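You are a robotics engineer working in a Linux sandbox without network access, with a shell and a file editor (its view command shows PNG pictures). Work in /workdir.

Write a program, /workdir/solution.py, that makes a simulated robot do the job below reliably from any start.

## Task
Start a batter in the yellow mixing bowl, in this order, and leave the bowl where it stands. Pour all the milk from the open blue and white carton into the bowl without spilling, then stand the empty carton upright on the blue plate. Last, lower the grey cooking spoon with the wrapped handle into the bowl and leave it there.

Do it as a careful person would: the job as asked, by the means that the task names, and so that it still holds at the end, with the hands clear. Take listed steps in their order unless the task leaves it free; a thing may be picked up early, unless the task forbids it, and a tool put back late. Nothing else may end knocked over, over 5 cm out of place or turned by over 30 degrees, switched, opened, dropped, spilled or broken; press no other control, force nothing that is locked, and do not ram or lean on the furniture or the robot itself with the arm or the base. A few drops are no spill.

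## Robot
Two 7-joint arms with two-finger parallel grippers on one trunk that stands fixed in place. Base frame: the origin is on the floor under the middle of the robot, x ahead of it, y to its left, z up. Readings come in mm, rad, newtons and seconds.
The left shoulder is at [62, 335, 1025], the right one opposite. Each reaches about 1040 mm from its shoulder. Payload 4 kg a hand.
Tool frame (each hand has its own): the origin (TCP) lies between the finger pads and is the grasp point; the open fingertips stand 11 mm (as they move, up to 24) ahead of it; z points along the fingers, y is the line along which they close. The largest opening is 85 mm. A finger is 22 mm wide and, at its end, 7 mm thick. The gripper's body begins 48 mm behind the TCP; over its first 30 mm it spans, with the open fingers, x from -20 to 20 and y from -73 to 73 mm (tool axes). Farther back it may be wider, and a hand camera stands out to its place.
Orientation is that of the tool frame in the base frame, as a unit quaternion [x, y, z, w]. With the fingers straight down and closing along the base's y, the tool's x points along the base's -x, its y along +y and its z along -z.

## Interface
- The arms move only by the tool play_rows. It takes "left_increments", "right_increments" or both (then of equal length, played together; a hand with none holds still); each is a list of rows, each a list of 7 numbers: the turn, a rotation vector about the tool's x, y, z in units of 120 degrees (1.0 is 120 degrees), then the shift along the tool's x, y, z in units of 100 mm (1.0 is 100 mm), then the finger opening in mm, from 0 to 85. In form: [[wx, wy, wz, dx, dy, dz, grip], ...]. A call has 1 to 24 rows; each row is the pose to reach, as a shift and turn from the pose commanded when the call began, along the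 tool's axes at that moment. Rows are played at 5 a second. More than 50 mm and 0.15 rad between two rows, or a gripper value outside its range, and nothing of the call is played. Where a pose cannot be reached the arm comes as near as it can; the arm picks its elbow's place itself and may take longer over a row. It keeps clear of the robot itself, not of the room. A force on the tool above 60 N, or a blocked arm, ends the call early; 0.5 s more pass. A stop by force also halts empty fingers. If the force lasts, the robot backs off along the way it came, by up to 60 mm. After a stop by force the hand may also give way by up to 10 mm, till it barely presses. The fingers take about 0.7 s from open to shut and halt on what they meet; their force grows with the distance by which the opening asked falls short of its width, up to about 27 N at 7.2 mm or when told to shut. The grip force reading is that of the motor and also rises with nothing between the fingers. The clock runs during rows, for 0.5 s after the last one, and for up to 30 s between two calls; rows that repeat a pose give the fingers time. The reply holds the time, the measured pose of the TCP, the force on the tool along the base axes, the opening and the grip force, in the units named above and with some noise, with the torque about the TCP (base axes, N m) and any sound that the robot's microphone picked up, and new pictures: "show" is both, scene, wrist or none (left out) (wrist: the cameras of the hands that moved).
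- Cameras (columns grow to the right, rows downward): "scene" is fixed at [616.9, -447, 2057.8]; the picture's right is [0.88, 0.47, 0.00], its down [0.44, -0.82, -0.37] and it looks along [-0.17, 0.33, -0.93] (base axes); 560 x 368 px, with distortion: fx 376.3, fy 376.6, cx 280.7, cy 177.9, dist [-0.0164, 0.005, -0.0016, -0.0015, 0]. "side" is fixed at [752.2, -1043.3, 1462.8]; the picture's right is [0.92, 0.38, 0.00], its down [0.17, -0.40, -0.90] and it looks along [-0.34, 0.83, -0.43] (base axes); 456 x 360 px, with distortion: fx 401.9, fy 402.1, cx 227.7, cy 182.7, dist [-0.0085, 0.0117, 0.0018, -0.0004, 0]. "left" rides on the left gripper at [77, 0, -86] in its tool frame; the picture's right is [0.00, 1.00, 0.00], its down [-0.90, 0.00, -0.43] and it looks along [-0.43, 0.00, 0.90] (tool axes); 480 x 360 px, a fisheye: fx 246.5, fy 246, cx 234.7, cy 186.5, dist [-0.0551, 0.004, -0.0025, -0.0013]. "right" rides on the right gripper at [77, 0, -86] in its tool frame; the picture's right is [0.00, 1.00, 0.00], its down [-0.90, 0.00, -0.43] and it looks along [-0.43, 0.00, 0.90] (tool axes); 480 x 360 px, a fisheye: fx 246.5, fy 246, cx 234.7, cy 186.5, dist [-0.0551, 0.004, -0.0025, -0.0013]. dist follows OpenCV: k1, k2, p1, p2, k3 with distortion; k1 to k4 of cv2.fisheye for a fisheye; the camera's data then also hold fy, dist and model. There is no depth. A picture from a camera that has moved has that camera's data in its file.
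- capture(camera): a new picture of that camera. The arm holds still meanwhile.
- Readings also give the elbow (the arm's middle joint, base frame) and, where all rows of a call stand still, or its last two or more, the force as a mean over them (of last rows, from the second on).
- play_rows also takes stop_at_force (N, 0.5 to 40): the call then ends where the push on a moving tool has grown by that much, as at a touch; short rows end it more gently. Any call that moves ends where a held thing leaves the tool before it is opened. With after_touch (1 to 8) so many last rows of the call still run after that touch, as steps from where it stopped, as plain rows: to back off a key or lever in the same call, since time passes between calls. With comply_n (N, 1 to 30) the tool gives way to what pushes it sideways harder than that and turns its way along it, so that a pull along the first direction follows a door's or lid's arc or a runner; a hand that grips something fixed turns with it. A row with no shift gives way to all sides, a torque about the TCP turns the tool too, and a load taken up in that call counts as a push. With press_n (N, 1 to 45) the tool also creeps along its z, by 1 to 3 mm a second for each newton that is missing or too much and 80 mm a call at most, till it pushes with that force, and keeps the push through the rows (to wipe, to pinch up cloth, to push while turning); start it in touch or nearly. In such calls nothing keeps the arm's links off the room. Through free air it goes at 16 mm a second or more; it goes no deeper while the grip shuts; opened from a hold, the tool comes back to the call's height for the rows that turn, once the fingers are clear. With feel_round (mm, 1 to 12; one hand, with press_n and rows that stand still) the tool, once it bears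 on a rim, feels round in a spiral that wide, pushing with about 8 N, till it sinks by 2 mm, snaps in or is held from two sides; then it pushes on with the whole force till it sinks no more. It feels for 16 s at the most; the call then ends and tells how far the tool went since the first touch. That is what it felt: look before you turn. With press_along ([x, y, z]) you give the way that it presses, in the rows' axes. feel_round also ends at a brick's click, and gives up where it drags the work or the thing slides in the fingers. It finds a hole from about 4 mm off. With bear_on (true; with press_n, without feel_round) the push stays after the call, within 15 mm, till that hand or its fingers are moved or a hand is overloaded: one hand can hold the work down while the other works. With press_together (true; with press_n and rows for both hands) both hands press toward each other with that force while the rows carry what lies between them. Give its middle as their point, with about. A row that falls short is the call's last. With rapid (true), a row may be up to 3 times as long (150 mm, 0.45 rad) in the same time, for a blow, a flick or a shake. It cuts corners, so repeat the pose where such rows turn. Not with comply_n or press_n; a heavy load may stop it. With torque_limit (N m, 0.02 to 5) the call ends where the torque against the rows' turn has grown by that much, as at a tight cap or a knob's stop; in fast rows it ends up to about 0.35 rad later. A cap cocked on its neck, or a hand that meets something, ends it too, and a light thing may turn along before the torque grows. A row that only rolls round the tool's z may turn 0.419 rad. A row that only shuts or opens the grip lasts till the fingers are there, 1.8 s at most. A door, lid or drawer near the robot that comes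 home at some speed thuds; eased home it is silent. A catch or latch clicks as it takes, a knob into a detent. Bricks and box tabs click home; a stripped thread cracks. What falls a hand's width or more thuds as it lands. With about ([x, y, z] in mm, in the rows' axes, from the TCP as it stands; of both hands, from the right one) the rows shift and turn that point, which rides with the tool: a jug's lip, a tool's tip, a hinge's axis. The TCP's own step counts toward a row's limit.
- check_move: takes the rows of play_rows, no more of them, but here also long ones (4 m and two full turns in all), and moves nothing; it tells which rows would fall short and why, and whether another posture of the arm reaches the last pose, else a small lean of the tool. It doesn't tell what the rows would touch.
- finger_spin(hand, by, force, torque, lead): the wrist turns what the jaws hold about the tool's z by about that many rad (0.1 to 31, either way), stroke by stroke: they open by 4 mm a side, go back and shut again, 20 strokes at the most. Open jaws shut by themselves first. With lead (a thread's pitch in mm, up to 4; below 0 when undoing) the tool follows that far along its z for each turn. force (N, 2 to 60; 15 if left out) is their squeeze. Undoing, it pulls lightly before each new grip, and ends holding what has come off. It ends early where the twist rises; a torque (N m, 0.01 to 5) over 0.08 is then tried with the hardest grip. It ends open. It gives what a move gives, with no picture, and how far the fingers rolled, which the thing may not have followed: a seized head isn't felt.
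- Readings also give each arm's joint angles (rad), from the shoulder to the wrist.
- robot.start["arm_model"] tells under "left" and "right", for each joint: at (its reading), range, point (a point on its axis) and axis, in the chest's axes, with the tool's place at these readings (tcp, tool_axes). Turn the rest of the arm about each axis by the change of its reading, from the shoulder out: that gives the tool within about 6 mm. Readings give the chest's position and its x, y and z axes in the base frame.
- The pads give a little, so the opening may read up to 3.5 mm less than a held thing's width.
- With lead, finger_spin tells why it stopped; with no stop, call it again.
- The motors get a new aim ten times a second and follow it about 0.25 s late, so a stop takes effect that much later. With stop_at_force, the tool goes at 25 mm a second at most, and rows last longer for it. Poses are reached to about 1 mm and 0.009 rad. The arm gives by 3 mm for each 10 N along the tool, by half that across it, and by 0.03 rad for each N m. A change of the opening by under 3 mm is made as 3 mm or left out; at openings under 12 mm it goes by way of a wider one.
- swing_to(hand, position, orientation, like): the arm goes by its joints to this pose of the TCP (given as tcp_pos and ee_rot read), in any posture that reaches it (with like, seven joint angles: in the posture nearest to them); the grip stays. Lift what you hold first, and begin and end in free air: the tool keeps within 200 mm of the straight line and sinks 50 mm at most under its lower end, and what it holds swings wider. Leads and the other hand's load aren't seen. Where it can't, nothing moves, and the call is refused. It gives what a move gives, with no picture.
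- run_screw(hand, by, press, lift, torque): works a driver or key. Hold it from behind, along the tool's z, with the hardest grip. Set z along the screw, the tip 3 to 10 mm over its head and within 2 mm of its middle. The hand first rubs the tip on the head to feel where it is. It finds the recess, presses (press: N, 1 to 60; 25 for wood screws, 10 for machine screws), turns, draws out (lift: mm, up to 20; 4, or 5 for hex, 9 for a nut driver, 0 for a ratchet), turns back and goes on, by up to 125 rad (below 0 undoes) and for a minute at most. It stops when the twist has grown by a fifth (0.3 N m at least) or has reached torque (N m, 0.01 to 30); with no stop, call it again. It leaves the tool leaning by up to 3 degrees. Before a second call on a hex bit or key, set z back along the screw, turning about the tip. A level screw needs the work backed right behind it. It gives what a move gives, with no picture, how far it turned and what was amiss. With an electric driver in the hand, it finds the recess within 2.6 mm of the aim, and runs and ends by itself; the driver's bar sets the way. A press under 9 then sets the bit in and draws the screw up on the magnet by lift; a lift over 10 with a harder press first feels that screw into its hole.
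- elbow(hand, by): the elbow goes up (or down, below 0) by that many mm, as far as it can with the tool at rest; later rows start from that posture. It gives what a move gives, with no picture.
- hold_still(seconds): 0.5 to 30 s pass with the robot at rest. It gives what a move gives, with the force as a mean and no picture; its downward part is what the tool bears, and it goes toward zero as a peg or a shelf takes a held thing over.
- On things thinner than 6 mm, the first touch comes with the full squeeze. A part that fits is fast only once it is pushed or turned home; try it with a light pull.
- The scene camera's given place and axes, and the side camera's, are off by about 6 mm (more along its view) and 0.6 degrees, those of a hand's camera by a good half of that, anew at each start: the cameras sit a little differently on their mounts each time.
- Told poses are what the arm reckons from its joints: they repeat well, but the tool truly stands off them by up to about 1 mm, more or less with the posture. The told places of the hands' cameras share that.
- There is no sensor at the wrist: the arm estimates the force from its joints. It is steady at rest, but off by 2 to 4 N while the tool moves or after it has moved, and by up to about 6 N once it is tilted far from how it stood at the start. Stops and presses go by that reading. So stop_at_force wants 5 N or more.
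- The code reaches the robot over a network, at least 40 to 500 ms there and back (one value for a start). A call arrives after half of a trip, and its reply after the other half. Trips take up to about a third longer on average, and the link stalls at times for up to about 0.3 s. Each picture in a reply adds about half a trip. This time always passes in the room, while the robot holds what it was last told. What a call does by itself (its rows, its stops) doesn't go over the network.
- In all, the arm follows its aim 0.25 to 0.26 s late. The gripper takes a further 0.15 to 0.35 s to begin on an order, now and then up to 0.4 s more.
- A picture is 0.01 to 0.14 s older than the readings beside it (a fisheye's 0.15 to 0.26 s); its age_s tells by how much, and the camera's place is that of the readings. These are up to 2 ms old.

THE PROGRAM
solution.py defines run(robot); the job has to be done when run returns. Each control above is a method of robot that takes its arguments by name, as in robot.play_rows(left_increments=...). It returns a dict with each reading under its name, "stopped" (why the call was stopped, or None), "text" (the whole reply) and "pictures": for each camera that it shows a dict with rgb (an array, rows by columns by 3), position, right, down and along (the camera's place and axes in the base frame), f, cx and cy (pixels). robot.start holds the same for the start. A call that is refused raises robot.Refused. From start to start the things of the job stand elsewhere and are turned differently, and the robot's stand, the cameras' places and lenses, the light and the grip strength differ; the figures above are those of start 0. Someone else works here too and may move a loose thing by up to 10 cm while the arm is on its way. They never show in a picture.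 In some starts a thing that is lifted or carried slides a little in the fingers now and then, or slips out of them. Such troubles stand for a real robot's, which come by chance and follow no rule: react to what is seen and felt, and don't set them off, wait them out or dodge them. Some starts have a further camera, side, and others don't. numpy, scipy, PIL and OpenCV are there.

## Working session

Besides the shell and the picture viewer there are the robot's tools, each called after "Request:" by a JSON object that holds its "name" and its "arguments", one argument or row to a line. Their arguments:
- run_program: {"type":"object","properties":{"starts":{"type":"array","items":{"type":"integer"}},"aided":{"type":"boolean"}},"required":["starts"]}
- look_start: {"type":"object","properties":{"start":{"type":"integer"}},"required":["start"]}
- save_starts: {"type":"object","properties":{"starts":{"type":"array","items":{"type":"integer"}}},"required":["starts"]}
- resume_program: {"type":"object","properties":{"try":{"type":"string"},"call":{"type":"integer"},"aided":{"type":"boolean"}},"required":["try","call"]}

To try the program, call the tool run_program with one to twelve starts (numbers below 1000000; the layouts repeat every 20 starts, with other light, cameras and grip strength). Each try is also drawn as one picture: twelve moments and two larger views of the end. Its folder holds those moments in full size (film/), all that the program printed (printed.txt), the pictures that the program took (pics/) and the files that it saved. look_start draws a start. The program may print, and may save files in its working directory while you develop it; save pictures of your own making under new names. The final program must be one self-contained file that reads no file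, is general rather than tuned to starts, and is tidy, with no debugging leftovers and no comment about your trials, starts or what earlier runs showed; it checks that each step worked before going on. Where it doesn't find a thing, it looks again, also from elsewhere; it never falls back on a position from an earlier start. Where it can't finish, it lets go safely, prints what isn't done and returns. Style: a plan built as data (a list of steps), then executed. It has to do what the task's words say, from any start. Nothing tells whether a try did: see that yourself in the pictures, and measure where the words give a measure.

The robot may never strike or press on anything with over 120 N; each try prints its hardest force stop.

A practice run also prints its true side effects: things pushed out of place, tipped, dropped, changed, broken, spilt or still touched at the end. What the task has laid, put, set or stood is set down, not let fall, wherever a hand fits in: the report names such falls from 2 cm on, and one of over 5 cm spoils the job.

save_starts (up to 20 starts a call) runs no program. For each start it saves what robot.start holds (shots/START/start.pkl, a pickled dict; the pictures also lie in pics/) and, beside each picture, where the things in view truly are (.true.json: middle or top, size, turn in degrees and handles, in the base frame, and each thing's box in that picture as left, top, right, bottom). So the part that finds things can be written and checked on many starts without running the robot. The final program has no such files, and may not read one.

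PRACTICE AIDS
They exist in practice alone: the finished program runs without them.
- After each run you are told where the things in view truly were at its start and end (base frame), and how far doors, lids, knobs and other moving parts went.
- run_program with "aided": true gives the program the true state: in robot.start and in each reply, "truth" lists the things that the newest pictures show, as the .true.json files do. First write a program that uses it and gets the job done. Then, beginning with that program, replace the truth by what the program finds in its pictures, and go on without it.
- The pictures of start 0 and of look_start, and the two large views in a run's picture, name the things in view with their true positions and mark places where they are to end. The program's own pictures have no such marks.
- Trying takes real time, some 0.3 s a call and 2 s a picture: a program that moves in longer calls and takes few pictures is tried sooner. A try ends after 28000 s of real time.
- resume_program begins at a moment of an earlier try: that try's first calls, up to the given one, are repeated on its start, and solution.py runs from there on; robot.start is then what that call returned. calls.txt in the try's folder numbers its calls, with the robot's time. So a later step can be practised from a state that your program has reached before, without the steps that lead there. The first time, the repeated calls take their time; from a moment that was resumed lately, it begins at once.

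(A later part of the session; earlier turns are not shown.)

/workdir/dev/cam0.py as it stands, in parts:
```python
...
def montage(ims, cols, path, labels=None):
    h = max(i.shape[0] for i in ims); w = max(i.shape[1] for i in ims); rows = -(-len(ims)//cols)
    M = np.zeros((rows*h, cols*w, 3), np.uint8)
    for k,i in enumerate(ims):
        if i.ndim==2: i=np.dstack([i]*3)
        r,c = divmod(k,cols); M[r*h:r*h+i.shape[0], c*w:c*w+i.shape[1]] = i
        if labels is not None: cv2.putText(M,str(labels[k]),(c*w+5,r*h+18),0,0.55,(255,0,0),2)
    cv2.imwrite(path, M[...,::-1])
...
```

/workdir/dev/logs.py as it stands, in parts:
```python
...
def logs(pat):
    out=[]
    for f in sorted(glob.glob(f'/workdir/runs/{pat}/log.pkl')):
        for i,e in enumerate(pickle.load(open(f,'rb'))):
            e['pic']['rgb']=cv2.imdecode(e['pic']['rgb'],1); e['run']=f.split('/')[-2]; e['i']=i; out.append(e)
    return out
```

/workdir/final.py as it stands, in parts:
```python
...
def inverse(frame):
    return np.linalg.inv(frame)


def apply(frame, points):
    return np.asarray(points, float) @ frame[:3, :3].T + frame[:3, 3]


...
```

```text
 154.9 lay_spoon play_ l [539 205 989] w36.0 F[-0.9, 1.3, 8.0]   
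 158.8 lay_spoon/wait hold_ l [539 205 989] w36.0 F[-0.7, 1.5, 7.6]   
      TRUTH moved spoon [539.0, 101.0, 940.0] -90.0 -> [537.0, 102.0, 935.0] -92.0 28
 161.0 lay_spoon/let_go/set_fingers play_ l [538 205 990] w42.5 F[0.3, 0.9, 1.3]   
 162.4 lay_spoon/let_go/set_fingers play_ l [539 205 990] w65.2 F[0.3, 0.9, 1.3]   
 164.8 lay_spoon/let_go play_ l [ 539  190 1069] w65.2 F[-0.6, -0.8, 1.3]   
 166.6 lay_spoon/withdraw play_ l [ 539  191 1160] w65.2 F[-1.0, 1.2, 0.0]   
 170.2 lay_spoon/travel play_ l [ 391  236 1172] w85.1 F[1.2, 1.4, 0.6]   
       #42 lay_spoon left fit spoon q0.71 [544.3  98.5 922.6] yaw -93 lean 22.6 ERR [  7.3  -3.5 -12.4] true yaw -92.0 tilt 28
 171.9 lay_spoon/wait hold_ l [ 392  236 1172] w85.1 F[1.2, 0.9, 0.9]   
       #43 lay_spoon left fit spoon q0.75 [544.7  98.6 923.9] yaw -93 lean 22.5 ERR [  7.7  -3.4 -11.1] true yaw -92.0 tilt 28
 173.7 lay_spoon/wait hold_ l [ 392  236 1172] w85.1 F[1.2, 1.0, 1.0]   
       #44 lay_spoon left fit spoon q0.71 [544.8  98.5 923.5] yaw -93 lean 22.6 ERR [  7.8  -3.5 -11.5] true yaw -92.0 tilt 28
 175.5 lay_spoon/wait hold_ l [ 392  236 1172] w85.1 F[1.2, 0.9, 1.0]   
The milk and the spoon are in the bowl, and the carton stands on the plate.

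start 8: the program ran to its end; ended at 602 s after 326 calls; force stops 0; side effects: pressed on island top with the arm or base; picture: runs/015_start8/film.png
truly, at the start (base frame, mm): blue milk carton middle [753.0, -359.0, 948.0], turned -98.0 degrees; yellow mixing bowl middle [538.0, 39.0, 906.0], turned 90.0 degrees; side plate middle [874.0, 54.0, 860.0], turned -149.0 degrees; grey cooking spoon middle [588.0, 308.0, 868.0], turned -112.0 degrees
truly, at the end (base frame, mm): blue milk carton middle [748.0, -362.0, 948.0], turned -97.0 degrees; yellow mixing bowl middle [538.0, 39.0, 906.0], turned 90.0 degrees; side plate middle [874.0, 54.0, 860.0], turned -149.0 degrees; grey cooking spoon middle [588.0, 308.0, 868.0], turned -112.0 degrees; carton cap middle [500.0, -170.0, 857.0], turned 90.0 degrees; middle shallow island drawer middle [682.0, -536.0, 720.0], slid to 0.0 (shut 0.0, open 430.0)
truly, parts that move: middle shallow island drawer slides from 0 (shut) to 430 (open) mm: 0 at the start, 0 to 0 on the way, 0 at the end; left shallow island drawer slides from 0 (shut) to 430 (open) mm: 0 at the start, 0 to 0 on the way, 0 at the end
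er a  
Trying to pour the milk into the bowl: the right arm stopped: stopped in row 21 (right hand): the arm was blocked (upper arm on something outside); the commanded pose is now the measured one.
 552.2 make_safe/withdraw play_ r [ 593   11 1093] w73.1 F[0.6, -6.3, -2.8]   
 553.7 make_safe/withdraw play_ r [ 622   -3 1077] w73.1 F[0.1, -5.1, -2.1]   
 555.0 make_safe/withdraw play_ r [ 639  -12 1066] w73.1 F[-0.8, -6.7, -2.2]   
 556.1 make_safe/withdraw play_ r [ 652  -17 1066] w73.1 F[-0.4, -6.2, -3.0]   
 557.2 make_safe/withdraw play_ r [ 665  -24 1064] w73.1 F[-1.2, -5.2, -2.9]   
 558.1 make_safe/withdraw play_ r [ 667  -24 1062] w73.1 F[-1.1, -4.5, -2.6]   
 559.2 make_safe/withdraw play_ r [ 673  -27 1060] w73.1 F[-1.0, -4.6, -2.7]   
 560.3 make_safe/withdraw play_ r [ 675  -28 1059] w73.1 F[-0.6, -4.9, -2.1]   
 561.7 make_safe/withdraw play_ r [ 677  -29 1060] w73.1 F[-1.0, -3.2, -2.9]   
 562.8 make_safe/withdraw play_ r [ 678  -29 1059] w73.1 F[0.8, -3.8, -2.9]   
 564.0 make_safe/withdraw play_ r [ 677  -29 1058] w73.1 F[-0.2, -4.1, -3.4]   
 565.1 make_safe/withdraw play_ r [ 676  -28 1056] w73.1 F[-0.4, -3.4, -3.2]   
 566.2 make_safe/withdraw play_ r [ 674  -27 1053] w73.1 F[-0.1, -3.5, -1.5]   
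 567.2 make_safe/withdraw play_ r [ 672  -28 1050] w73.1 F[-0.3, -4.0, -1.3]   
 568.7 make_safe/withdraw play_ r [ 658  -19 1093] w73.1 F[0.5, -4.8, -3.2]   
 569.6 make_safe/withdraw play_ r [ 659  -20 1091] w73.1 F[0.6, -4.3, -2.9]   
 571.7 make_safe/withdraw play_ r [ 614    0 1110] w73.1 F[1.1, -3.4, -2.7]   
 576.0 make_safe/set_down play_ r [ 746 -363 1110] w73.1 F[-2.3, -4.3, -4.9]   
 581.5 make_safe/set_down play_ r [ 746 -363 1063] w73.1 F[-2.2, -4.2, -3.3]   
 587.0 make_safe/set_down play_ r [ 746 -363 1014] w73.1 F[-2.4, -2.6, -1.9]   
 592.5 make_safe/set_down play_ r [ 746 -364  968] w73.1 F[-2.4, -3.7, -5.2]   
 595.3 make_safe/set_down play_ r [ 747 -363  954] w73.1 F[-2.3, -3.2, -2.4] STOP stopped in row 10 (right hand): the force on the tool change  
 596.5 make_safe/set_down/let_go/set_fingers play_ r [ 747 -363  954] w80.0 F[-3.1, -2.8, -3.9]   
 597.6 make_safe/set_down/let_go/set_fingers play_ r [ 747 -363  954] w84.7 F[-3.1, -2.8, -3.9]   
 600.0 make_safe/set_down/let_go play_ r [ 663 -353  968] w84.7 F[-1.9, -3.6, -3.5]   
 602.0 make_safe/withdraw play_ r [ 663 -353 1088] w84.7 F[-2.6, -4.2, -2.9]   
Not done: pour the milk into the bowl; stand the carton on the plate; take the spoon; lower the spoon into the bowl.

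start 9: the program ran to its end; ended at 156 s after 111 calls; force stops 0; side effects: none; picture: runs/015_start9/film.png
truly, at the start (base frame, mm): blue milk carton middle [536.0, -489.0, 948.0], turned 32.0 degrees; yellow mixing bowl middle [538.0, -61.0, 906.0], turned 90.0 degrees; side plate middle [828.0, -329.0, 860.0], turned 58.0 degrees; grey cooking spoon middle [588.0, 208.0, 868.0], turned -112.0 degrees; carton cap middle [500.0, -270.0, 857.0], turned 90.0 degrees
truly, at the end (base frame, mm): blue milk carton middle [831.0, -328.0, 955.0], turned 27.0 degrees; yellow mixing bowl middle [538.0, -66.0, 906.0], turned 90.0 degrees; side plate middle [828.0, -329.0, 860.0], turned 57.0 degrees; grey cooking spoon middle [537.0, 0.0, 935.0], turned -91.0 degrees; carton cap middle [500.0, -270.0, 857.0], turned 90.0 degrees
truly, parts that move: middle shallow island drawer slides from 0 (shut) to 430 (open) mm: 0 at the start, 0 to 0 on the way, 0 at the end; left shallow island drawer slides from 0 (shut) to 430 (open) mm: 0 at the start, 0 to 0 on the way, 0 at the end
 true yaw -127.0 tilt 8
       #36 lay_spoon/bring/locate/glance left fit bowl q0.00 [540.  -61.  906.4] yaw 0 lean 0.0 ERR [2.  0.  0.4] true yaw 90.0 tilt 0
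       #36 lay_spoon/bring/locate/glance left search bowl q0.00 
       #37 lay_spoon/bring/locate/glance scene fit bowl q0.97 [539.2 -61.7 906.4] yaw 0 lean 0.0 ERR [ 1.2 -0.7  0.4] true yaw 90.0 tilt 0
 128.8 lay_spoon/bring play_ l [ 539  150 1105] w35.8 F[1.1, -0.1, 0.3]   
       #38 lay_spoon/bring/check_grip left fit spoon q0.91 [ 539.    40.1 1068.3] yaw -90 lean 15.1 ERR [ 0.   0.1 -0.7] true yaw -90.0 tilt 16
       #39 lay_spoon/bring/locate/glance left fit bowl q1.00 [538.2 -60.2 906.4] yaw 0 lean 0.0 ERR [0.2 0.8 0.4] true yaw 90.0 tilt 0
 130.8 lay_spoon/bring play_ l [ 538  117 1060] w35.8 F[0.8, 0.4, 1.5]   
       #40 lay_spoon/bring/check_grip left fit spoon q0.94 [538.1  22.4 997.8] yaw -90 lean 29.2 ERR [0.1 1.4 1.8] true yaw -90.0 tilt 30
       #41 lay_spoon/bring/locate/glance left fit bowl q0.96 [537.3 -60.5 906.4] yaw 0 lean 0.0 ERR [-0.7  0.5  0.4] true yaw 90.0 tilt 0
 133.7 lay_spoon play_ l [ 537  112 1006] w35.8 F[-0.4, 0.8, 1.2]   
 135.5 lay_spoon play_ l [ 537   99 1000] w35.8 F[0.4, 3.0, 3.0]   
 137.7 lay_spoon play_ l [537 103 989] w35.8 F[-0.7, 0.3, 8.2]   
 141.3 lay_spoon/wait hold_ l [538 103 989] w35.8 F[-0.3, 0.2, 8.1]   
      TRUTH moved spoon [538.0, -2.0, 940.0] -90.0 -> [537.0, 0.0, 935.0] -91.0 27
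 143.0 lay_spoon/let_go/set_fingers play_ l [538 103 990] w41.6 F[0.3, -0.9, 1.9]   
 144.2 lay_spoon/let_go/set_fingers play_ l [538 103 990] w65.6 F[0.3, -0.8, 2.0]   
 146.4 lay_spoon/let_go play_ l [ 537   84 1069] w65.6 F[0.8, 0.6, 1.0]   
 148.3 lay_spoon/withdraw play_ l [ 537   84 1152] w65.6 F[0.1, -0.9, 0.0]   
 151.5 lay_spoon/travel play_ l [ 392  136 1171] w85.1 F[1.8, -0.1, 2.3]   
       #42 lay_spoon left fit spoon q0.77 [542.9  -5.3 925. ] yaw -92 lean 22.5 ERR [  5.9  -5.3 -10. ] true yaw -91.0 tilt 27
 152.8 lay_spoon/wait hold_ l [ 392  136 1171] w85.1 F[1.6, -0.1, 2.1]   
       #43 lay_spoon left fit spoon q0.76 [543.7  -5.2 924.7] yaw -92 lean 22.4 ERR [  6.7  -5.2 -10.3] true yaw -91.0 tilt 27
 154.1 lay_spoon/wait hold_ l [ 392  136 1171] w85.1 F[1.6, 0.0, 2.2]   
       #44 lay_spoon left fit spoon q0.76 [543.7  -5.2 924.7] yaw -92 lean 22.3 ERR [  6.7  -5.2 -10.3] true yaw -91.0 tilt 27
 155.5 lay_spoon/wait hold_ l [ 392  136 1171] w85.1 F[1.7, 0.1, 2.2]   
The milk and the spoon are in the bowl, and the carton stands on the plate.

start 10: the program ran to its end; ended at 150 s after 117 calls; force stops 0; side effects: none; picture: runs/015_start10/film.png
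truly, at the start (base frame, mm): blue milk carton middle [525.0, -456.0, 948.0], turned 85.0 degrees; yellow mixing bowl middle [538.0, -11.0, 906.0], turned 90.0 degrees; side plate middle [734.0, -440.0, 860.0], turned -91.0 degrees; grey cooking spoon middle [588.0, 258.0, 868.0], turned -112.0 degrees; carton cap middle [500.0, -220.0, 857.0], turned 90.0 degrees
truly, at the end (base frame, mm): blue milk carton middle [738.0, -442.0, 955.0], turned 22.0 degrees; yellow mixing bowl middle [537.0, -15.0, 906.0], turned 89.0 degrees; side plate middle [734.0, -440.0, 860.0], turned -91.0 degrees; grey cooking spoon middle [538.0, 52.0, 937.0], turned -89.0 degrees; carton cap middle [500.0, -220.0, 857.0], turned 90.0 degrees
truly, parts that move: middle shallow island drawer slides from 0 (shut) to 430 (open) mm: 0 at the start, 0 to 0 on the way, 0 at the end; left shallow island drawer slides from 0 (shut) to 430 (open) mm: 0 at the start, 0 to 0 on the way, 0 at the end
e yaw -127.0 tilt 8
       #37 lay_spoon/bring/locate/glance left fit bowl q0.00 [540.4 -12.3 906.4] yaw 0 lean 0.0 ERR [ 2.4 -1.3  0.4] true yaw 90.0 tilt 0
       #37 lay_spoon/bring/locate/glance left search bowl q0.00 
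       #38 lay_spoon/bring/locate/glance scene fit bowl q1.00 [539.4 -11.2 906.4] yaw 0 lean 0.0 ERR [ 1.4 -0.2  0.4] true yaw 90.0 tilt 0
 125.0 lay_spoon/bring play_ l [ 541  199 1106] w35.5 F[1.2, 1.4, 0.6]   
       #39 lay_spoon/bring/check_grip left fit spoon q0.97 [ 540.3   90.3 1067.6] yaw -90 lean 15.4 ERR [ 0.3  0.3 -0.4] true yaw -90.0 tilt 16
       #40 lay_spoon/bring/locate/glance left fit bowl q0.96 [537.9 -10.8 906.4] yaw 0 lean 0.0 ERR [-0.1  0.2  0.4] true yaw 90.0 tilt 0
 126.6 lay_spoon/bring play_ l [ 537  164 1060] w35.5 F[-0.7, 0.2, 1.9]   
       #41 lay_spoon/bring/check_grip left fit spoon q0.97 [538.   69.2 995.9] yaw -90 lean 29.8 ERR [-0.   0.2 -1.1] true yaw -90.0 tilt 30
       #42 lay_spoon/bring/locate/glance left fit bowl q0.96 [537.6 -11.1 906.4] yaw 0 lean 0.0 ERR [-0.4 -0.1  0.4] true yaw 90.0 tilt 0
 129.1 lay_spoon play_ l [ 537  163 1008] w35.5 F[-1.0, 0.6, 3.6]   
 130.9 lay_spoon play_ l [ 538  151 1000] w35.5 F[0.5, 3.3, 1.5]   
      TRUTH moved bowl [538.0, -11.0, 906.0] 90.0 -> [537.0, -15.0, 906.0] 89.0 0
 132.8 lay_spoon play_ l [537 154 988] w35.5 F[0.2, 3.1, 0.9]   
 136.4 lay_spoon/wait hold_ l [537 154 987] w35.5 F[-0.5, 3.1, 2.1]   
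 137.6 lay_spoon/let_go/set_fingers play_ l [537 152 986] w41.3 F[-0.8, 1.0, 1.2]   
 138.9 lay_spoon/let_go/set_fingers play_ l [537 153 986] w65.3 F[-1.2, 1.7, 1.2]   
 141.0 lay_spoon/let_go play_ l [ 536  136 1070] w65.3 F[1.0, 1.5, 2.1]   
 143.2 lay_spoon/withdraw play_ l [ 537  136 1182] w65.3 F[-0.3, 0.3, 0.3]   
 146.2 lay_spoon/travel play_ l [ 392  187 1168] w85.1 F[-1.6, -0.3, 0.8]   
       #43 lay_spoon left fit spoon q0.87 [543.   48.  932.2] yaw -89 lean 18.6 ERR [ 5.  -4.  -4.8] true yaw -89.0 tilt 21
 147.4 lay_spoon/wait hold_ l [ 392  187 1168] w85.1 F[-1.2, -0.3, 0.5]   
       #44 lay_spoon left fit spoon q0.85 [542.9  48.4 931.8] yaw -89 lean 18.8 ERR [ 4.9 -3.6 -5.2] true yaw -89.0 tilt 21
 148.5 lay_spoon/wait hold_ l [ 392  187 1168] w85.1 F[-1.3, -0.4, 0.5]   
       #45 lay_spoon left fit spoon q0.88 [542.6  48.6 932.3] yaw -89 lean 18.8 ERR [ 4.6 -3.4 -4.7] true yaw -89.0 tilt 21
 149.7 lay_spoon/wait hold_ l [ 392  187 1168] w85.1 F[-1.3, -0.5, 0.6]   
The milk and the spoon are in the bowl, and the carton stands on the plate.

start 11: the program ran to its end; ended at 393 s after 252 calls; force stops 0; side effects: none; picture: runs/015_start11/film.png
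truly, at the start (base frame, mm): blue milk carton middle [531.0, -502.0, 948.0], turned -114.0 degrees; yellow mixing bowl middle [538.0, -11.0, 906.0], turned 90.0 degrees; side plate middle [878.0, -377.0, 860.0], turned -35.0 degrees; grey cooking spoon middle [588.0, 258.0, 868.0], turned -112.0 degrees
truly, at the end (base frame, mm): blue milk carton middle [879.0, -378.0, 955.0], turned -158.0 degrees; yellow mixing bowl middle [538.0, -11.0, 906.0], turned 90.0 degrees; side plate middle [878.0, -377.0, 860.0], turned -35.0 degrees; grey cooking spoon middle [562.0, 271.0, 868.0], turned -126.0 degrees; carton cap middle [500.0, -220.0, 857.0], turned 90.0 degrees
truly, parts that move: middle shallow island drawer slides from 0 (shut) to 430 (open) mm: 0 at the start, 0 to 0 on the way, 0 at the end; left shallow island drawer slides from 0 (shut) to 430 (open) mm: 0 at the start, 0 to 0 on the way, 0 at the end
spoon/lift play_ l [631 363 936] w36.0 F[-2.2, 0.6, -2.7]   
       #82 take_spoon/lift/check_grip left fit spoon q0.91 [561.9 269.8 928. ] yaw -127 lean 0.5 ERR [-0.1 -1.2  1. ] true yaw -126.0 tilt 8
 361.9 take_spoon/lift play_ l [ 630  364 1030] w36.0 F[-0.7, 0.0, -1.4]   
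       #83 take_spoon/lift/check_grip left fit spoon q0.97 [ 561.7  270.4 1023. ] yaw -127 lean 0.2 ERR [-0.3 -1.6  1. ] true yaw -126.0 tilt 8
       #84 lay_spoon/bring/locate/glance left fit bowl q0.00 [538.6 -13.3 906.7] yaw 0 lean 0.0 ERR [ 0.6 -2.3  0.7] true yaw 90.0 tilt 0
       #84 lay_spoon/bring/locate/glance left search bowl q0.00 
       #85 lay_spoon/bring/locate/glance scene fit bowl q0.97 [538.5 -13.2 906.7] yaw 0 lean 0.0 ERR [ 0.5 -2.2  0.7] true yaw 90.0 tilt 0
      no reach lay_spoon/bring/choose/reaches left hand would fall short: row 2 (row 2: joint 1, 6 at its end (1 is at the shoulder); sh
      no reach lay_spoon/bring/choose/reaches left hand would fall short: row 2 (row 2: joint 1, 6 at its end (1 is at the shoulder); sh
      no reach lay_spoon/bring/choose/reaches left hand would fall short: row 2, 3 (row 2: joint 1, 6 at its end (1 is at the shoulder);
      no reach lay_spoon/bring/choose/reaches left hand would fall short: row 2 (row 2: joint 1, 6 at its end (1 is at the shoulder); sh
      no reach lay_spoon/bring/choose/reaches left hand would fall short: row 1, 2, 3, 4, 5 (row 1: joint 1, 6 at its end (1 is at the s
      no reach lay_spoon/bring/choose/reaches left hand would fall short: row 2 (row 2: joint 1, 6 at its end (1 is at the shoulder); sh
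Trying to lower the spoon into the bowl: the left arm finds no way there.
 366.3 make_safe/set_down play_ l [ 630  362 1030] w36.0 F[-0.8, 0.5, -0.9]   
 371.9 make_safe/set_down play_ l [630 363 982] w36.0 F[-0.7, 0.6, 0.3]   
 377.5 make_safe/set_down play_ l [630 362 934] w36.0 F[-0.5, 0.7, 0.2]   
 383.1 make_safe/set_down play_ l [630 362 886] w36.0 F[-0.5, 0.3, -0.5]   
 385.4 make_safe/set_down play_ l [630 363 878] w36.0 F[-0.8, 0.5, 0.8] STOP stopped in row 8 (left hand): the force on the tool changed   
 387.1 make_safe/set_down/let_go/set_fingers play_ l [630 363 877] w42.4 F[-0.7, 0.6, -0.1]   
 388.5 make_safe/set_down/let_go/set_fingers play_ l [630 363 878] w65.3 F[-0.6, 0.6, -0.1]   
 390.9 make_safe/set_down/let_go play_ l [640 374 961] w65.6 F[-0.6, -0.3, -1.2]   
 392.9 make_safe/withdraw play_ l [ 640  376 1081] w65.6 F[-0.5, -0.2, -3.0]   
Not done: lower the spoon into the bowl.

start 12: the program ran to its end; ended at 146 s after 111 calls; force stops 0; side effects: none; picture: runs/015_start12/film.png
truly, at the start (base frame, mm): blue milk carton middle [653.0, -302.0, 948.0], turned -113.0 degrees; yellow mixing bowl middle [588.0, 39.0, 906.0], turned 90.0 degrees; side plate middle [953.0, -93.0, 860.0], turned -54.0 degrees; grey cooking spoon middle [638.0, 308.0, 868.0], turned -112.0 degrees
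truly, at the end (base frame, mm): blue milk carton middle [959.0, -94.0, 955.0], turned -140.0 degrees; yellow mixing bowl middle [588.0, 35.0, 906.0], turned 90.0 degrees; side plate middle [953.0, -93.0, 860.0], turned -54.0 degrees; grey cooking spoon middle [587.0, 102.0, 935.0], turned -92.0 degrees; carton cap middle [550.0, -170.0, 857.0], turned 90.0 degrees
truly, parts that move: middle shallow island drawer slides from 0 (shut) to 430 (open) mm: 0 at the start, 0 to 0 on the way, 0 at the end; left shallow island drawer slides from 0 (shut) to 430 (open) mm: 0 at the start, 0 to 0 on the way, 0 at the end
lt 8
       #36 lay_spoon/bring/locate/glance left fit bowl q0.00 [591.6  36.5 906.4] yaw 0 lean 0.0 ERR [ 3.6 -2.5  0.4] true yaw 90.0 tilt 0
       #36 lay_spoon/bring/locate/glance left search bowl q0.00 
       #37 lay_spoon/bring/locate/glance scene fit bowl q1.00 [589.3  38.5 906.4] yaw 0 lean 0.0 ERR [ 1.3 -0.5  0.4] true yaw 90.0 tilt 0
 119.0 lay_spoon/bring play_ l [ 588  250 1106] w35.6 F[-1.1, 0.9, -0.1]   
       #38 lay_spoon/bring/check_grip left fit spoon q0.94 [ 587.7  140.  1067.5] yaw -90 lean 15.5 ERR [ 0.7 -0.  -0.5] true yaw -91.0 tilt 17
       #39 lay_spoon/bring/locate/glance left fit bowl q0.96 [589.5  38.9 906.4] yaw 0 lean 0.0 ERR [ 1.5 -0.1  0.4] true yaw 90.0 tilt 0
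 120.6 lay_spoon/bring play_ l [ 590  216 1060] w35.6 F[-0.1, 0.2, 0.4]   
       #40 lay_spoon/bring/check_grip left fit spoon q0.94 [590.4 120.1 995.8] yaw -90 lean 30.1 ERR [ 1.4  1.1 -1.2] true yaw -90.0 tilt 30
       #41 lay_spoon/bring/locate/glance left fit bowl q0.96 [589.8  39.3 906.4] yaw 0 lean 0.0 ERR [1.8 0.3 0.4] true yaw 90.0 tilt 0
 123.3 lay_spoon play_ l [ 589  215 1008] w35.6 F[-2.2, -3.1, -0.3]   
 125.0 lay_spoon play_ l [ 589  201 1000] w35.6 F[-1.8, 0.8, 0.2]   
 127.2 lay_spoon play_ l [588 205 990] w35.6 F[-2.8, -0.7, 6.9]   
 130.8 lay_spoon/wait hold_ l [589 205 990] w35.6 F[-2.4, -0.9, 6.9]   
      TRUTH moved spoon [588.0, 100.0, 941.0] -90.0 -> [587.0, 102.0, 935.0] -92.0 28
 132.8 lay_spoon/let_go/set_fingers play_ l [589 204 990] w41.2 F[-1.8, -1.6, 1.3]   
 134.1 lay_spoon/let_go/set_fingers play_ l [589 204 990] w65.3 F[-1.8, -1.5, 1.2]   
 136.3 lay_spoon/let_go play_ l [ 588  188 1069] w65.3 F[0.9, -1.2, -1.3]   
 139.0 lay_spoon/withdraw play_ l [ 586  190 1180] w65.3 F[-1.6, -2.9, -1.7]   
 142.1 lay_spoon/travel play_ l [ 448  236 1167] w85.1 F[-0.3, 0.4, -0.9]   
       #42 lay_spoon left fit spoon q0.79 [593.6  95.5 926.1] yaw -93 lean 22.2 ERR [ 6.6 -6.5 -8.9] true yaw -92.0 tilt 28
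 143.3 lay_spoon/wait hold_ l [ 448  236 1167] w85.1 F[-0.3, 0.5, -0.3]   
       #43 lay_spoon left fit spoon q0.73 [594.6  95.9 925.1] yaw -93 lean 22.3 ERR [ 7.6 -6.1 -9.9] true yaw -92.0 tilt 28
 144.5 lay_spoon/wait hold_ l [ 448  236 1167] w85.1 F[-0.4, 0.4, -0.2]   
       #44 lay_spoon left fit spoon q0.71 [594.5  95.8 925.7] yaw -93 lean 22.4 ERR [ 7.5 -6.2 -9.3] true yaw -92.0 tilt 28
 145.7 lay_spoon/wait hold_ l [ 448  236 1167] w85.1 F[-0.4, 0.3, -0.2]   
The milk and the spoon are in the bowl, and the carton stands on the plate.
```

```bash
cd /workdir; cut -c1-200 runs/015_start4/printed.txt | head -75
```

```text
       #0 survey/spot scene search bowl q1.00 [577.9 -79.1 906.4] yaw 0 lean 0.0 ERR [-10.1 -18.1   0.4] true yaw 90.0 tilt 0
       #0 survey/spot scene search plate q1.00 [945.1 -98.8 860. ] yaw 0 lean 0.0 ERR [ -8.9 -18.8   0. ] true yaw 106.0 tilt 0
       #0 survey/spot scene search carton q0.98 [ 581.2 -461.3  948.3] yaw 16 lean 0.0 ERR [-10.8 -19.3   0.3] true yaw 16.0 tilt 0
       #0 survey/spot scene search spoon q0.85 [626.5 187.7 868. ] yaw -112 lean 0.0 ERR [-11.5 -20.3   0. ] true yaw -112.0 tilt 8
   5.7 survey/swing swing l [ 524  128 1144] w85.1 F[-1.5, -0.2, 3.5]  [-0.752, 0.382, -0.864, 1.679, -0.794, 1.021, 1.651] 
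  20.8 survey/swing swing r [ 600 -400 1220] w85.1 F[0.9, 0.6, 2.5]  [-0.229, 0.323, 0.55, 1.372, 2.011, -1.515, -1.513] 
       #1 survey/locate/glance left fit bowl q0.86 [590.  -60.8 906.4] yaw 0 lean 0.0 ERR [2.  0.2 0.4] true yaw 90.0 tilt 0
       #2 survey/glance left fit bowl q0.85 [590.  -60.9 906.6] yaw 0 lean 0.0 ERR [2.  0.1 0.6] true yaw 90.0 tilt 0
       floor 66.1 level 850.2 scene error [-12.  -18.2   0. ]
  23.0 take_carton/grasp play_ r [ 481 -475 1171] w85.1 F[0.6, -1.3, 3.8]   
       #4 take_carton/grasp/glance right fit carton q0.95 [ 595.  -441.   948.5] yaw 17 lean 0.0 ERR [3.  1.  0.5] true yaw 16.0 tilt 0
  24.7 take_carton/grasp play_ r [ 485 -474 1070] w85.1 F[-0.5, 0.1, 4.1]   
       #5 take_carton/grasp/glance right fit carton q0.83 [ 595.2 -440.   948.5] yaw 16 lean 0.0 ERR [3.2 2.  0.5] true yaw 16.0 tilt 0
  30.1 take_carton/grasp play_ r [ 485 -473  955] w85.1 F[-0.3, -0.6, 3.4]   
       #6 take_carton/grasp/glance right fit carton q0.79 [ 593.1 -440.7  948.5] yaw 19 lean 0.0 ERR [1.1 1.3 0.5] true yaw 16.0 tilt 0
  32.9 take_carton/grasp play_ r [ 537 -460  955] w85.1 F[-1.1, -0.6, 2.8]   
       #7 take_carton/grasp/glance right fit carton q0.94 [ 592.3 -441.4  948.5] yaw 15 lean 0.0 ERR [0.3 0.6 0.5] true yaw 16.0 tilt 0
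  35.4 take_carton/grasp play_ r [ 577 -446  955] w85.1 F[0.8, 0.2, 2.6]   
       #8 take_carton/grasp/glance right fit carton q0.80 [ 591.8 -441.   948.3] yaw 18 lean 0.0 ERR [-0.2  1.   0.3] true yaw 16.0 tilt 0
  36.7 take_carton/grasp play_ r [ 592 -441  955] w85.1 F[0.1, 0.2, 2.5]   
  38.5 take_carton/grasp/set_fingers play_ r [ 592 -441  955] w73.6 F[0.9, 0.1, 2.7]   
       #9 take_carton/grasp/check_grip right fit carton q0.72 [ 592.7 -440.9  948.5] yaw 16 lean 0.9 ERR [0.7 1.1 0.5] true yaw 16.0 tilt 0
  39.9 take_carton/lift play_ r [ 593 -440  970] w73.6 F[-0.3, 1.3, -1.3]   
       #10 take_carton/lift/check_grip right fit carton q0.72 [ 594.8 -439.7  963. ] yaw 16 lean 0.4 ERR [1.8 1.3 0. ] true yaw 16.0 tilt 1
  41.6 take_carton/lift play_ r [ 592 -442 1015] w73.6 F[-0.8, 0.3, -0.1]   
       #11 take_carton/lift/check_grip right fit carton q0.67 [ 593.1 -442.1 1008.6] yaw 16 lean 0.2 ERR [ 1.1  0.9 -0.4] true yaw 16.0 tilt 1
  43.8 take_carton/lift play_ r [ 594 -440 1110] w73.6 F[0.4, -0.3, 0.2]   
       #12 take_carton/lift/check_grip right fit carton q0.69 [ 594.4 -439.4 1103.8] yaw 16 lean 0.2 ERR [ 1.4  0.6 -0.2] true yaw 17.0 tilt 1
  44.7 pour_milk/travel play_ l [ 536  146 1144] w85.1 F[-0.6, -0.7, 2.3]   
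       #13 pour_milk/bring/locate/glance left fit bowl q0.82 [589.3 -62.8 906.4] yaw 0 lean 0.0 ERR [ 1.3 -1.8  0.4] true yaw 90.0 tilt 0
  48.7 pour_milk/bring play_ r [ 664  -98 1110] w73.3 F[-0.3, 2.8, -1.5]   
       #14 pour_milk/bring/check_grip right fit carton q0.88 [ 663.6  -99.9 1101.8] yaw 65 lean 2.6 ERR [0.6 1.1 0.8] true yaw 65.0 tilt 5
       #15 pour_milk/bring/locate/glance left fit bowl q0.76 [590.3 -61.2 906.4] yaw 0 lean 0.0 ERR [ 2.3 -0.2  0.4] true yaw 90.0 tilt 0
  51.4 pour_milk/bring play_ r [ 710 -115 1097] w73.3 F[-0.9, 4.5, -0.9]   
       #16 pour_milk/bring/check_grip right fit carton q0.82 [ 713.9 -118.3 1089.3] yaw 62 lean 34.9 ERR [0.9 1.7 0.3] true yaw 62.0 tilt 34
       #17 pour_milk/bring/locate/glance left fit bowl q0.81 [590.1 -61.2 906.4] yaw 0 lean 0.0 ERR [ 2.1 -0.2  0.4] true yaw 90.0 tilt 0
  53.2 pour_milk play_ r [ 721 -122 1054] w73.3 F[0.7, 2.1, -0.9]   
  58.6 pour_milk play_ r [ 720 -121 1061] w73.3 F[-0.4, 1.3, 1.5]   
  60.4 pour_milk play_ r [ 712 -118 1064] w72.4 F[0.0, 1.0, 2.3]   
  63.4 pour_milk play_ r [ 669  -98 1076] w72.0 F[-0.6, 1.6, 3.6]   
  65.5 pour_milk play_ r [ 609  -70 1101] w72.0 F[-1.6, 1.5, 1.6]   
  67.6 pour_milk/wait hold_ r [ 609  -70 1100] w72.0 F[-1.7, 1.4, 1.7]   
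  69.7 pour_milk/wait hold_ r [ 609  -70 1100] w72.0 F[-1.6, 1.5, 1.7]   
  75.1 pour_milk play_ r [ 713 -118 1073] w72.0 F[-0.1, 2.6, 2.7]   
  77.3 pour_milk play_ r [ 665  -96 1112] w70.4 F[-1.8, 1.7, 3.9]   
       floor 75.7 level 850.0 scene error [-12.  -18.2   0. ]
Trying to pour the milk into the bowl: no milk shows in the bowl.
  81.5 make_safe/set_down play_ r [ 592 -440 1112] w0.0 F[0.9, -1.2, 3.8] STOP stopped in row 15 (right hand): the held thing left the tool  ['heard: thud']
Clearing the hands: the carton slipped out of the fingers.
      TRUTH moved carton [508.0, -609.0, 893.0] -3.0 -> [355.0, -503.0, 37.0] 46.0 90
  84.0 take_carton/grasp play_ r [ 484 -472 1169] w85.1 F[0.6, -1.3, 2.1]   ['heard: thud']
       #19 take_carton/grasp/glance right fit carton q0.02 [ 589.9 -445.7  948.3] yaw 16 lean 0.0 ERR [234.9  57.3 911.3] true yaw 46.0 tilt 90
       #19 take_carton/grasp/glance right search carton q0.32 [ 451.4 -489.5  948.3] yaw 0 lean 0.0 ERR [ 96.4  13.5 911.3] true yaw 46.0 tilt 90
Trying to pour the milk into the bowl: the carton is not where it was.
       #20 take_carton/recall/find/spot right search carton q0.41 [ 606.8 -131.5  948.3] yaw 57 lean 0.0 ERR [251.8 371.5 911.3] true yaw 46.0 tilt 90
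       #21 take_carton/recall/find/spot scene search carton q0.50 [ 440.  -399.3  948.3] yaw -2 lean 0.0 ERR [ 85.  103.7 911.3] true yaw 46.0 tilt 90
  86.7 take_carton/recall/find/travel play_ r [ 544 -539 1237] w85.1 F[0.8, 1.1, 4.1]   
       #22 take_carton/recall/find/spot right search carton q0.35 [ 543.8 -195.5  948.3] yaw 45 lean 0.0 ERR [188.8 307.5 911.3] true yaw 46.0 tilt 90
       #23 take_carton/recall/find/spot scene search carton q0.40 [ 440.1 -399.   948.3] yaw -3 lean 0.0 ERR [ 85.1 104.  911.3] true yaw 46.0 tilt 90
  89.5 take_carton/recall/find/travel play_ r [ 431 -606 1231] w85.1 F[1.9, 1.2, 2.3]   
       #24 take_carton/recall/find/spot right search carton q0.40 [ 511.1 -184.4  948.3] yaw 41 lean 0.0 ERR [156.1 318.6 911.3] true yaw 46.0 tilt 90
       #25 take_carton/recall/find/spot scene search carton q0.41 [661.9 -33.7 948.3] yaw 33 lean 0.0 ERR [306.9 469.3 911.3] true yaw 46.0 tilt 90
  91.8 take_carton/recall/find/travel play_ r [ 574 -672 1232] w85.1 F[-0.2, 0.1, 2.1]   
       #26 take_carton/recall/find/spot right search carton q0.29 [ 556.9 -425.1  948.3] yaw -2 lean 0.0 ERR [201.9  77.9 911.3] true yaw 46.0 tilt 90
       #27 take_carton/recall/find/spot scene search carton q0.44 [658.3 -27.8 948.3] yaw 37 lean 0.0 ERR [303.3 475.2 911.3] true yaw 46.0 tilt 90
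Trying to pour the milk into the bowl: the carton is nowhere to be seen.
       #28 take_carton/recall/find/spot right search carton q0.28 [ 556.  -424.1  948.3] yaw -5 lean 0.0 ERR [201.   78.9 911.3] true yaw 46.0 tilt 90
       #29 take_carton/recall/find/spot scene search carton q0.42 [ 439.7 -399.3  948.3] yaw -1 lean 0.0 ERR [ 84.7 103.7 911.3] true yaw 46.0 tilt 90
  95.0 take_carton/recall/find/travel play_ r [ 544 -539 1235] w85.1 F[0.2, 0.3, 3.5]   
       #30 take_carton/recall/find/spot right search carton q0.35 [ 540.9 -196.9  948.3] yaw 44 lean 0.0 ERR [185.9 306.1 911.3] true yaw 46.0 tilt 90
       #31 take_carton/recall/find/spot scene search carton q0.42 [ 440.  -399.2  948.3] yaw -2 lean 0.0 ERR [ 85.  103.8 911.3] true yaw 46.0 tilt 90
  97.2 take_carton/recall/find/travel play_ r [ 431 -607 1233] w85.1 F[0.2, 2.4, 2.1]   
       #32 take_carton/recall/find/spot right search carton q0.37 [ 507.2 -189.   948.3] yaw 30 lean 0.0 ERR [152.2 314.  911.3] true yaw 46.0 tilt 90
       #33 take_carton/recall/find/spot scene search carton q0.44 [ 439.8 -399.   948.3] yaw -2 lean 0.0 ERR [ 84.8 104.  911.3] true yaw 46.0 tilt 90
  99.6 take_carton/recall/find/travel play_ r [ 574 -673 1231] w85.1 F[0.3, 2.2, 1.0]   
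```

View /workdir/runs/015_start4/film.png

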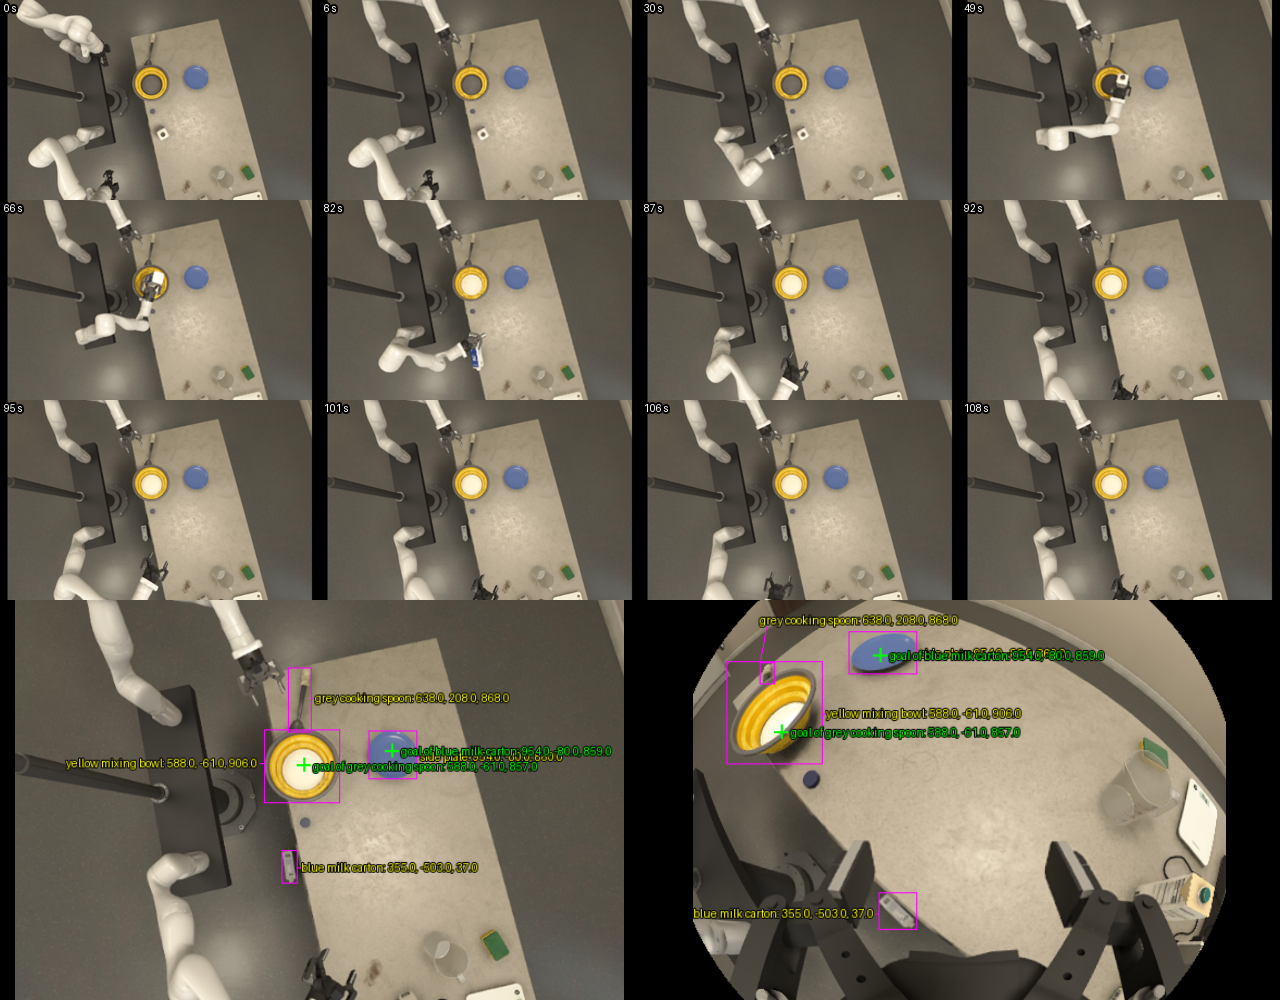

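```bash
cd /workdir/dev; cat logs.py; cat vis.py; cat mont.py
```

```text
import pickle, glob, cv2, numpy as np
def logs(pat):
    out=[]
    for f in sorted(glob.glob(f'/workdir/runs/{pat}/log.pkl')):
        for i,e in enumerate(pickle.load(open(f,'rb'))):
            e['pic']['rgb']=cv2.imdecode(e['pic']['rgb'],1); e['run']=f.split('/')[-2]; e['i']=i; out.append(e)
    return out
import glob, pickle, json
for f in sorted(glob.glob('/workdir/src/p[1-4]*.py')): exec(open(f).read())
from logs import logs
from cam0 import montage, truth
def start(s): return pickle.load(open(f'/workdir/shots/{s}/start.pkl','rb'))
def tool(d,h): return pose(Rotation.from_quat(d[h+'_ee_rot']).as_matrix(),d[h+'_tcp_pos'])
def draw(pic,v,shape,T,S=3,crop=True,gamma=0.8,pad=20,im=None):
    if im is None:
        im=cv2.resize(pic['rgb'],None,fx=S,fy=S,interpolation=cv2.INTER_CUBIC); im=(255*(im/255.)**gamma).astype(np.uint8)
    e=shape(apply(inverse(T),v.eye)); uv=v.pixels(apply(T,e[:,:2])); ok=v.shows(uv).all(1)
    for (a,b),o in zip(uv,ok):
        a,b=a+(b-a)*.2,b+(a-b)*.2
        cv2.line(im,tuple((((a+.5)*S-.5)*16).round().astype(int).tolist()),tuple((((b+.5)*S-.5)*16).round().astype(int).tolist()),(255,0,0) if o else (0,200,255),1,cv2.LINE_AA,4)
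    if crop:
        lo=np.maximum(uv.reshape(-1,2).min(0)-pad,0)*S; hi=(uv.reshape(-1,2).max(0)+pad)*S
        im=im[int(lo[1]):int(hi[1]),int(lo[0]):int(hi[0])]
    return im
np.set_printoptions(precision=1,suppress=True,linewidth=200)
MOUNT={}
def mount(run,h):
    if (run,h) not in MOUNT:
        n=int(run.split('start')[1])
        d=json.load(open(f'/workdir/runs/{run}/pics/000_{h}.json')); d['rgb']=cv2.imread(f'/workdir/runs/{run}/pics/000_{h}.png')[...,::-1]
        v=View(d); R=v.axes.T@np.array([[0,1,0],[-np.cos(np.radians(25.5)),0,-np.sin(np.radians(25.5))],[-np.sin(np.radians(25.5)),0,np.cos(np.radians(25.5))]])
        F,q=fit(v,finger_shape,pose(R,v.eye-R@[77,0,-86]),(4,4,4,0,0,0)); MOUNT[run,h]=apply(inverse(F),v.eye)
    return MOUNT[run,h]
def view(e,hide=True):
    if e['cam'] not in ('left','right'): return View(e['pic'])
    v=View(e['pic'],apply(e['T'],mount(e['run'],e['cam'])))
    if hide:
        for b in hand_blocks(e['w']): v.hide(apply(e['T'],b))
    return v
def tpose(e,k):
    t=e['truth'][k]; c=t['centre']; z=850 if k!='carton' else t['centre'][2]-98.3
    return standing((c[0],c[1],z),t['yaw'] if k in('carton','spoon') else 0)
def err(A,B):
    D=inverse(A)@B; return np.r_[D[:3,3],np.degrees(Rotation.from_matrix(D[:3,:3]).as_rotvec())]
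import sys
from cam0 import *
run,pat=sys.argv[1],sys.argv[2]; cols=int(sys.argv[3]) if len(sys.argv)>3 else 4
fs=sorted(glob.glob(f'/workdir/runs/{run}*/pics/{pat}.png'))
if len(sys.argv)>4: fs=eval('fs['+sys.argv[4]+']')
montage([cv2.imread(f)[...,::-1] for f in fs],cols,'/workdir/pics/z.png',[f.split('/')[-3][-8:]+' '+f.split('/')[-1][:-4] for f in fs])
```

```bash
cd /workdir/dev; cat > t18.py <<'E'
from vis import *
import sys
L=logs(sys.argv[1])
for e in L[8:20]:
    if 'carton' in e['truth']:
        t=e['truth']['carton']; T=e['tools'][1]
        print(e['i'],e['tag'],e['cam'],apply(inverse(T),t['centre']),t['yaw'],t['tilt'],{k:v for k,v in t.items() if k not in('centre','yaw','tilt','name','box','size')})
ims=[L[i]['pic']['rgb'] for i in eval(sys.argv[2])]
montage(ims,3,'/workdir/pics/z.png',[str(i) for i in eval(sys.argv[2])])
E
python t18.py 015_start4 '[3,12,14,16,17,18]'; ls ../runs/015_start4 ../runs/015_start4/film; sed -n 1,200p ../runs/015_start4/calls.txt | cut -c1-150 | sed -n 30,62p
```

```text
8 take_carton/grasp right [-4.4  0.5 16. ] 16.0 0 {'foot_top_z': [850.0, 1047.0]}
9 take_carton/grasp/check_grip right [-7.   1.   1.2] 16.0 0 {'foot_top_z': [850.0, 1047.0]}
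10 take_carton/lift/check_grip right [-6.6  0.6  0.8] 16.0 1 {'foot_top_z': [864.0, 1062.0]}
11 take_carton/lift/check_grip right [-6.3  0.7  0.5] 16.0 1 {'foot_top_z': [910.0, 1108.0]}
12 take_carton/lift/check_grip right [-6.4  0.2  0.4] 17.0 1 {'foot_top_z': [1005.0, 1203.0]}
13 pour_milk/bring/locate left [-6.5  1.1  0.1] 16.0 1 {'foot_top_z': [1004.0, 1203.0]}
14 pour_milk/bring/check_grip right [-9.3 -0.2 -1.2] 65.0 5 {'foot_top_z': [999.0, 1203.0]}
15 pour_milk/bring/locate left [-9.3 -0.2 -1.2] 65.0 5 {'foot_top_z': [999.0, 1203.0]}
16 pour_milk/bring/check_grip right [-9.5 -0.1 -1.4] 62.0 34 {'foot_top_z': [986.0, 1192.0]}
17 pour_milk/bring/locate left [-9.5 -0.1 -1.4] 62.0 34 {'foot_top_z': [986.0, 1192.0]}
18 pour_milk/floor_lightness/floor_lightness left [-9.3 -0.2 -1.2] 65.0 2 {'foot_top_z': [1002.0, 1203.0]}
19 take_carton/grasp right [-1001.7    -4.4   543.6] 46.0 90 {'foot_top_z': [0.0, 74.0]}
../runs/015_start4:
calls.txt
film
film.png
log.pkl
pics
printed.txt
solution.py

../runs/015_start4/film:
00_0s.png
01_6s.png
02_30s.png
03_49s.png
04_66s.png
05_82s.png
06_87s.png
07_92s.png
08_95s.png
09_101s.png
10_106s.png
11_108s.png
30 45.0 s check_move
31 48.7 s play_rows
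32 48.8 s capture
33 48.9 s capture
34 51.4 s play_rows
35 51.4 s capture
36 51.6 s capture
37 53.2 s play_rows
38 58.6 s play_rows
39 60.4 s play_rows
40 63.4 s play_rows
41 65.5 s play_rows
42 67.6 s hold_still
43 69.7 s hold_still
44 75.1 s play_rows
45 77.3 s play_rows
46 77.4 s capture
47 81.5 s play_rows
48 81.6 s check_move
49 84.0 s play_rows
50 84.1 s capture
51 84.3 s capture
52 84.7 s capture
53 85.1 s check_move
54 86.7 s play_rows
55 86.7 s capture
56 87.1 s capture
57 87.5 s check_move
58 89.5 s play_rows
59 89.6 s capture
60 90.0 s capture
61 90.3 s check_move
62 91.8 s play_rows
```

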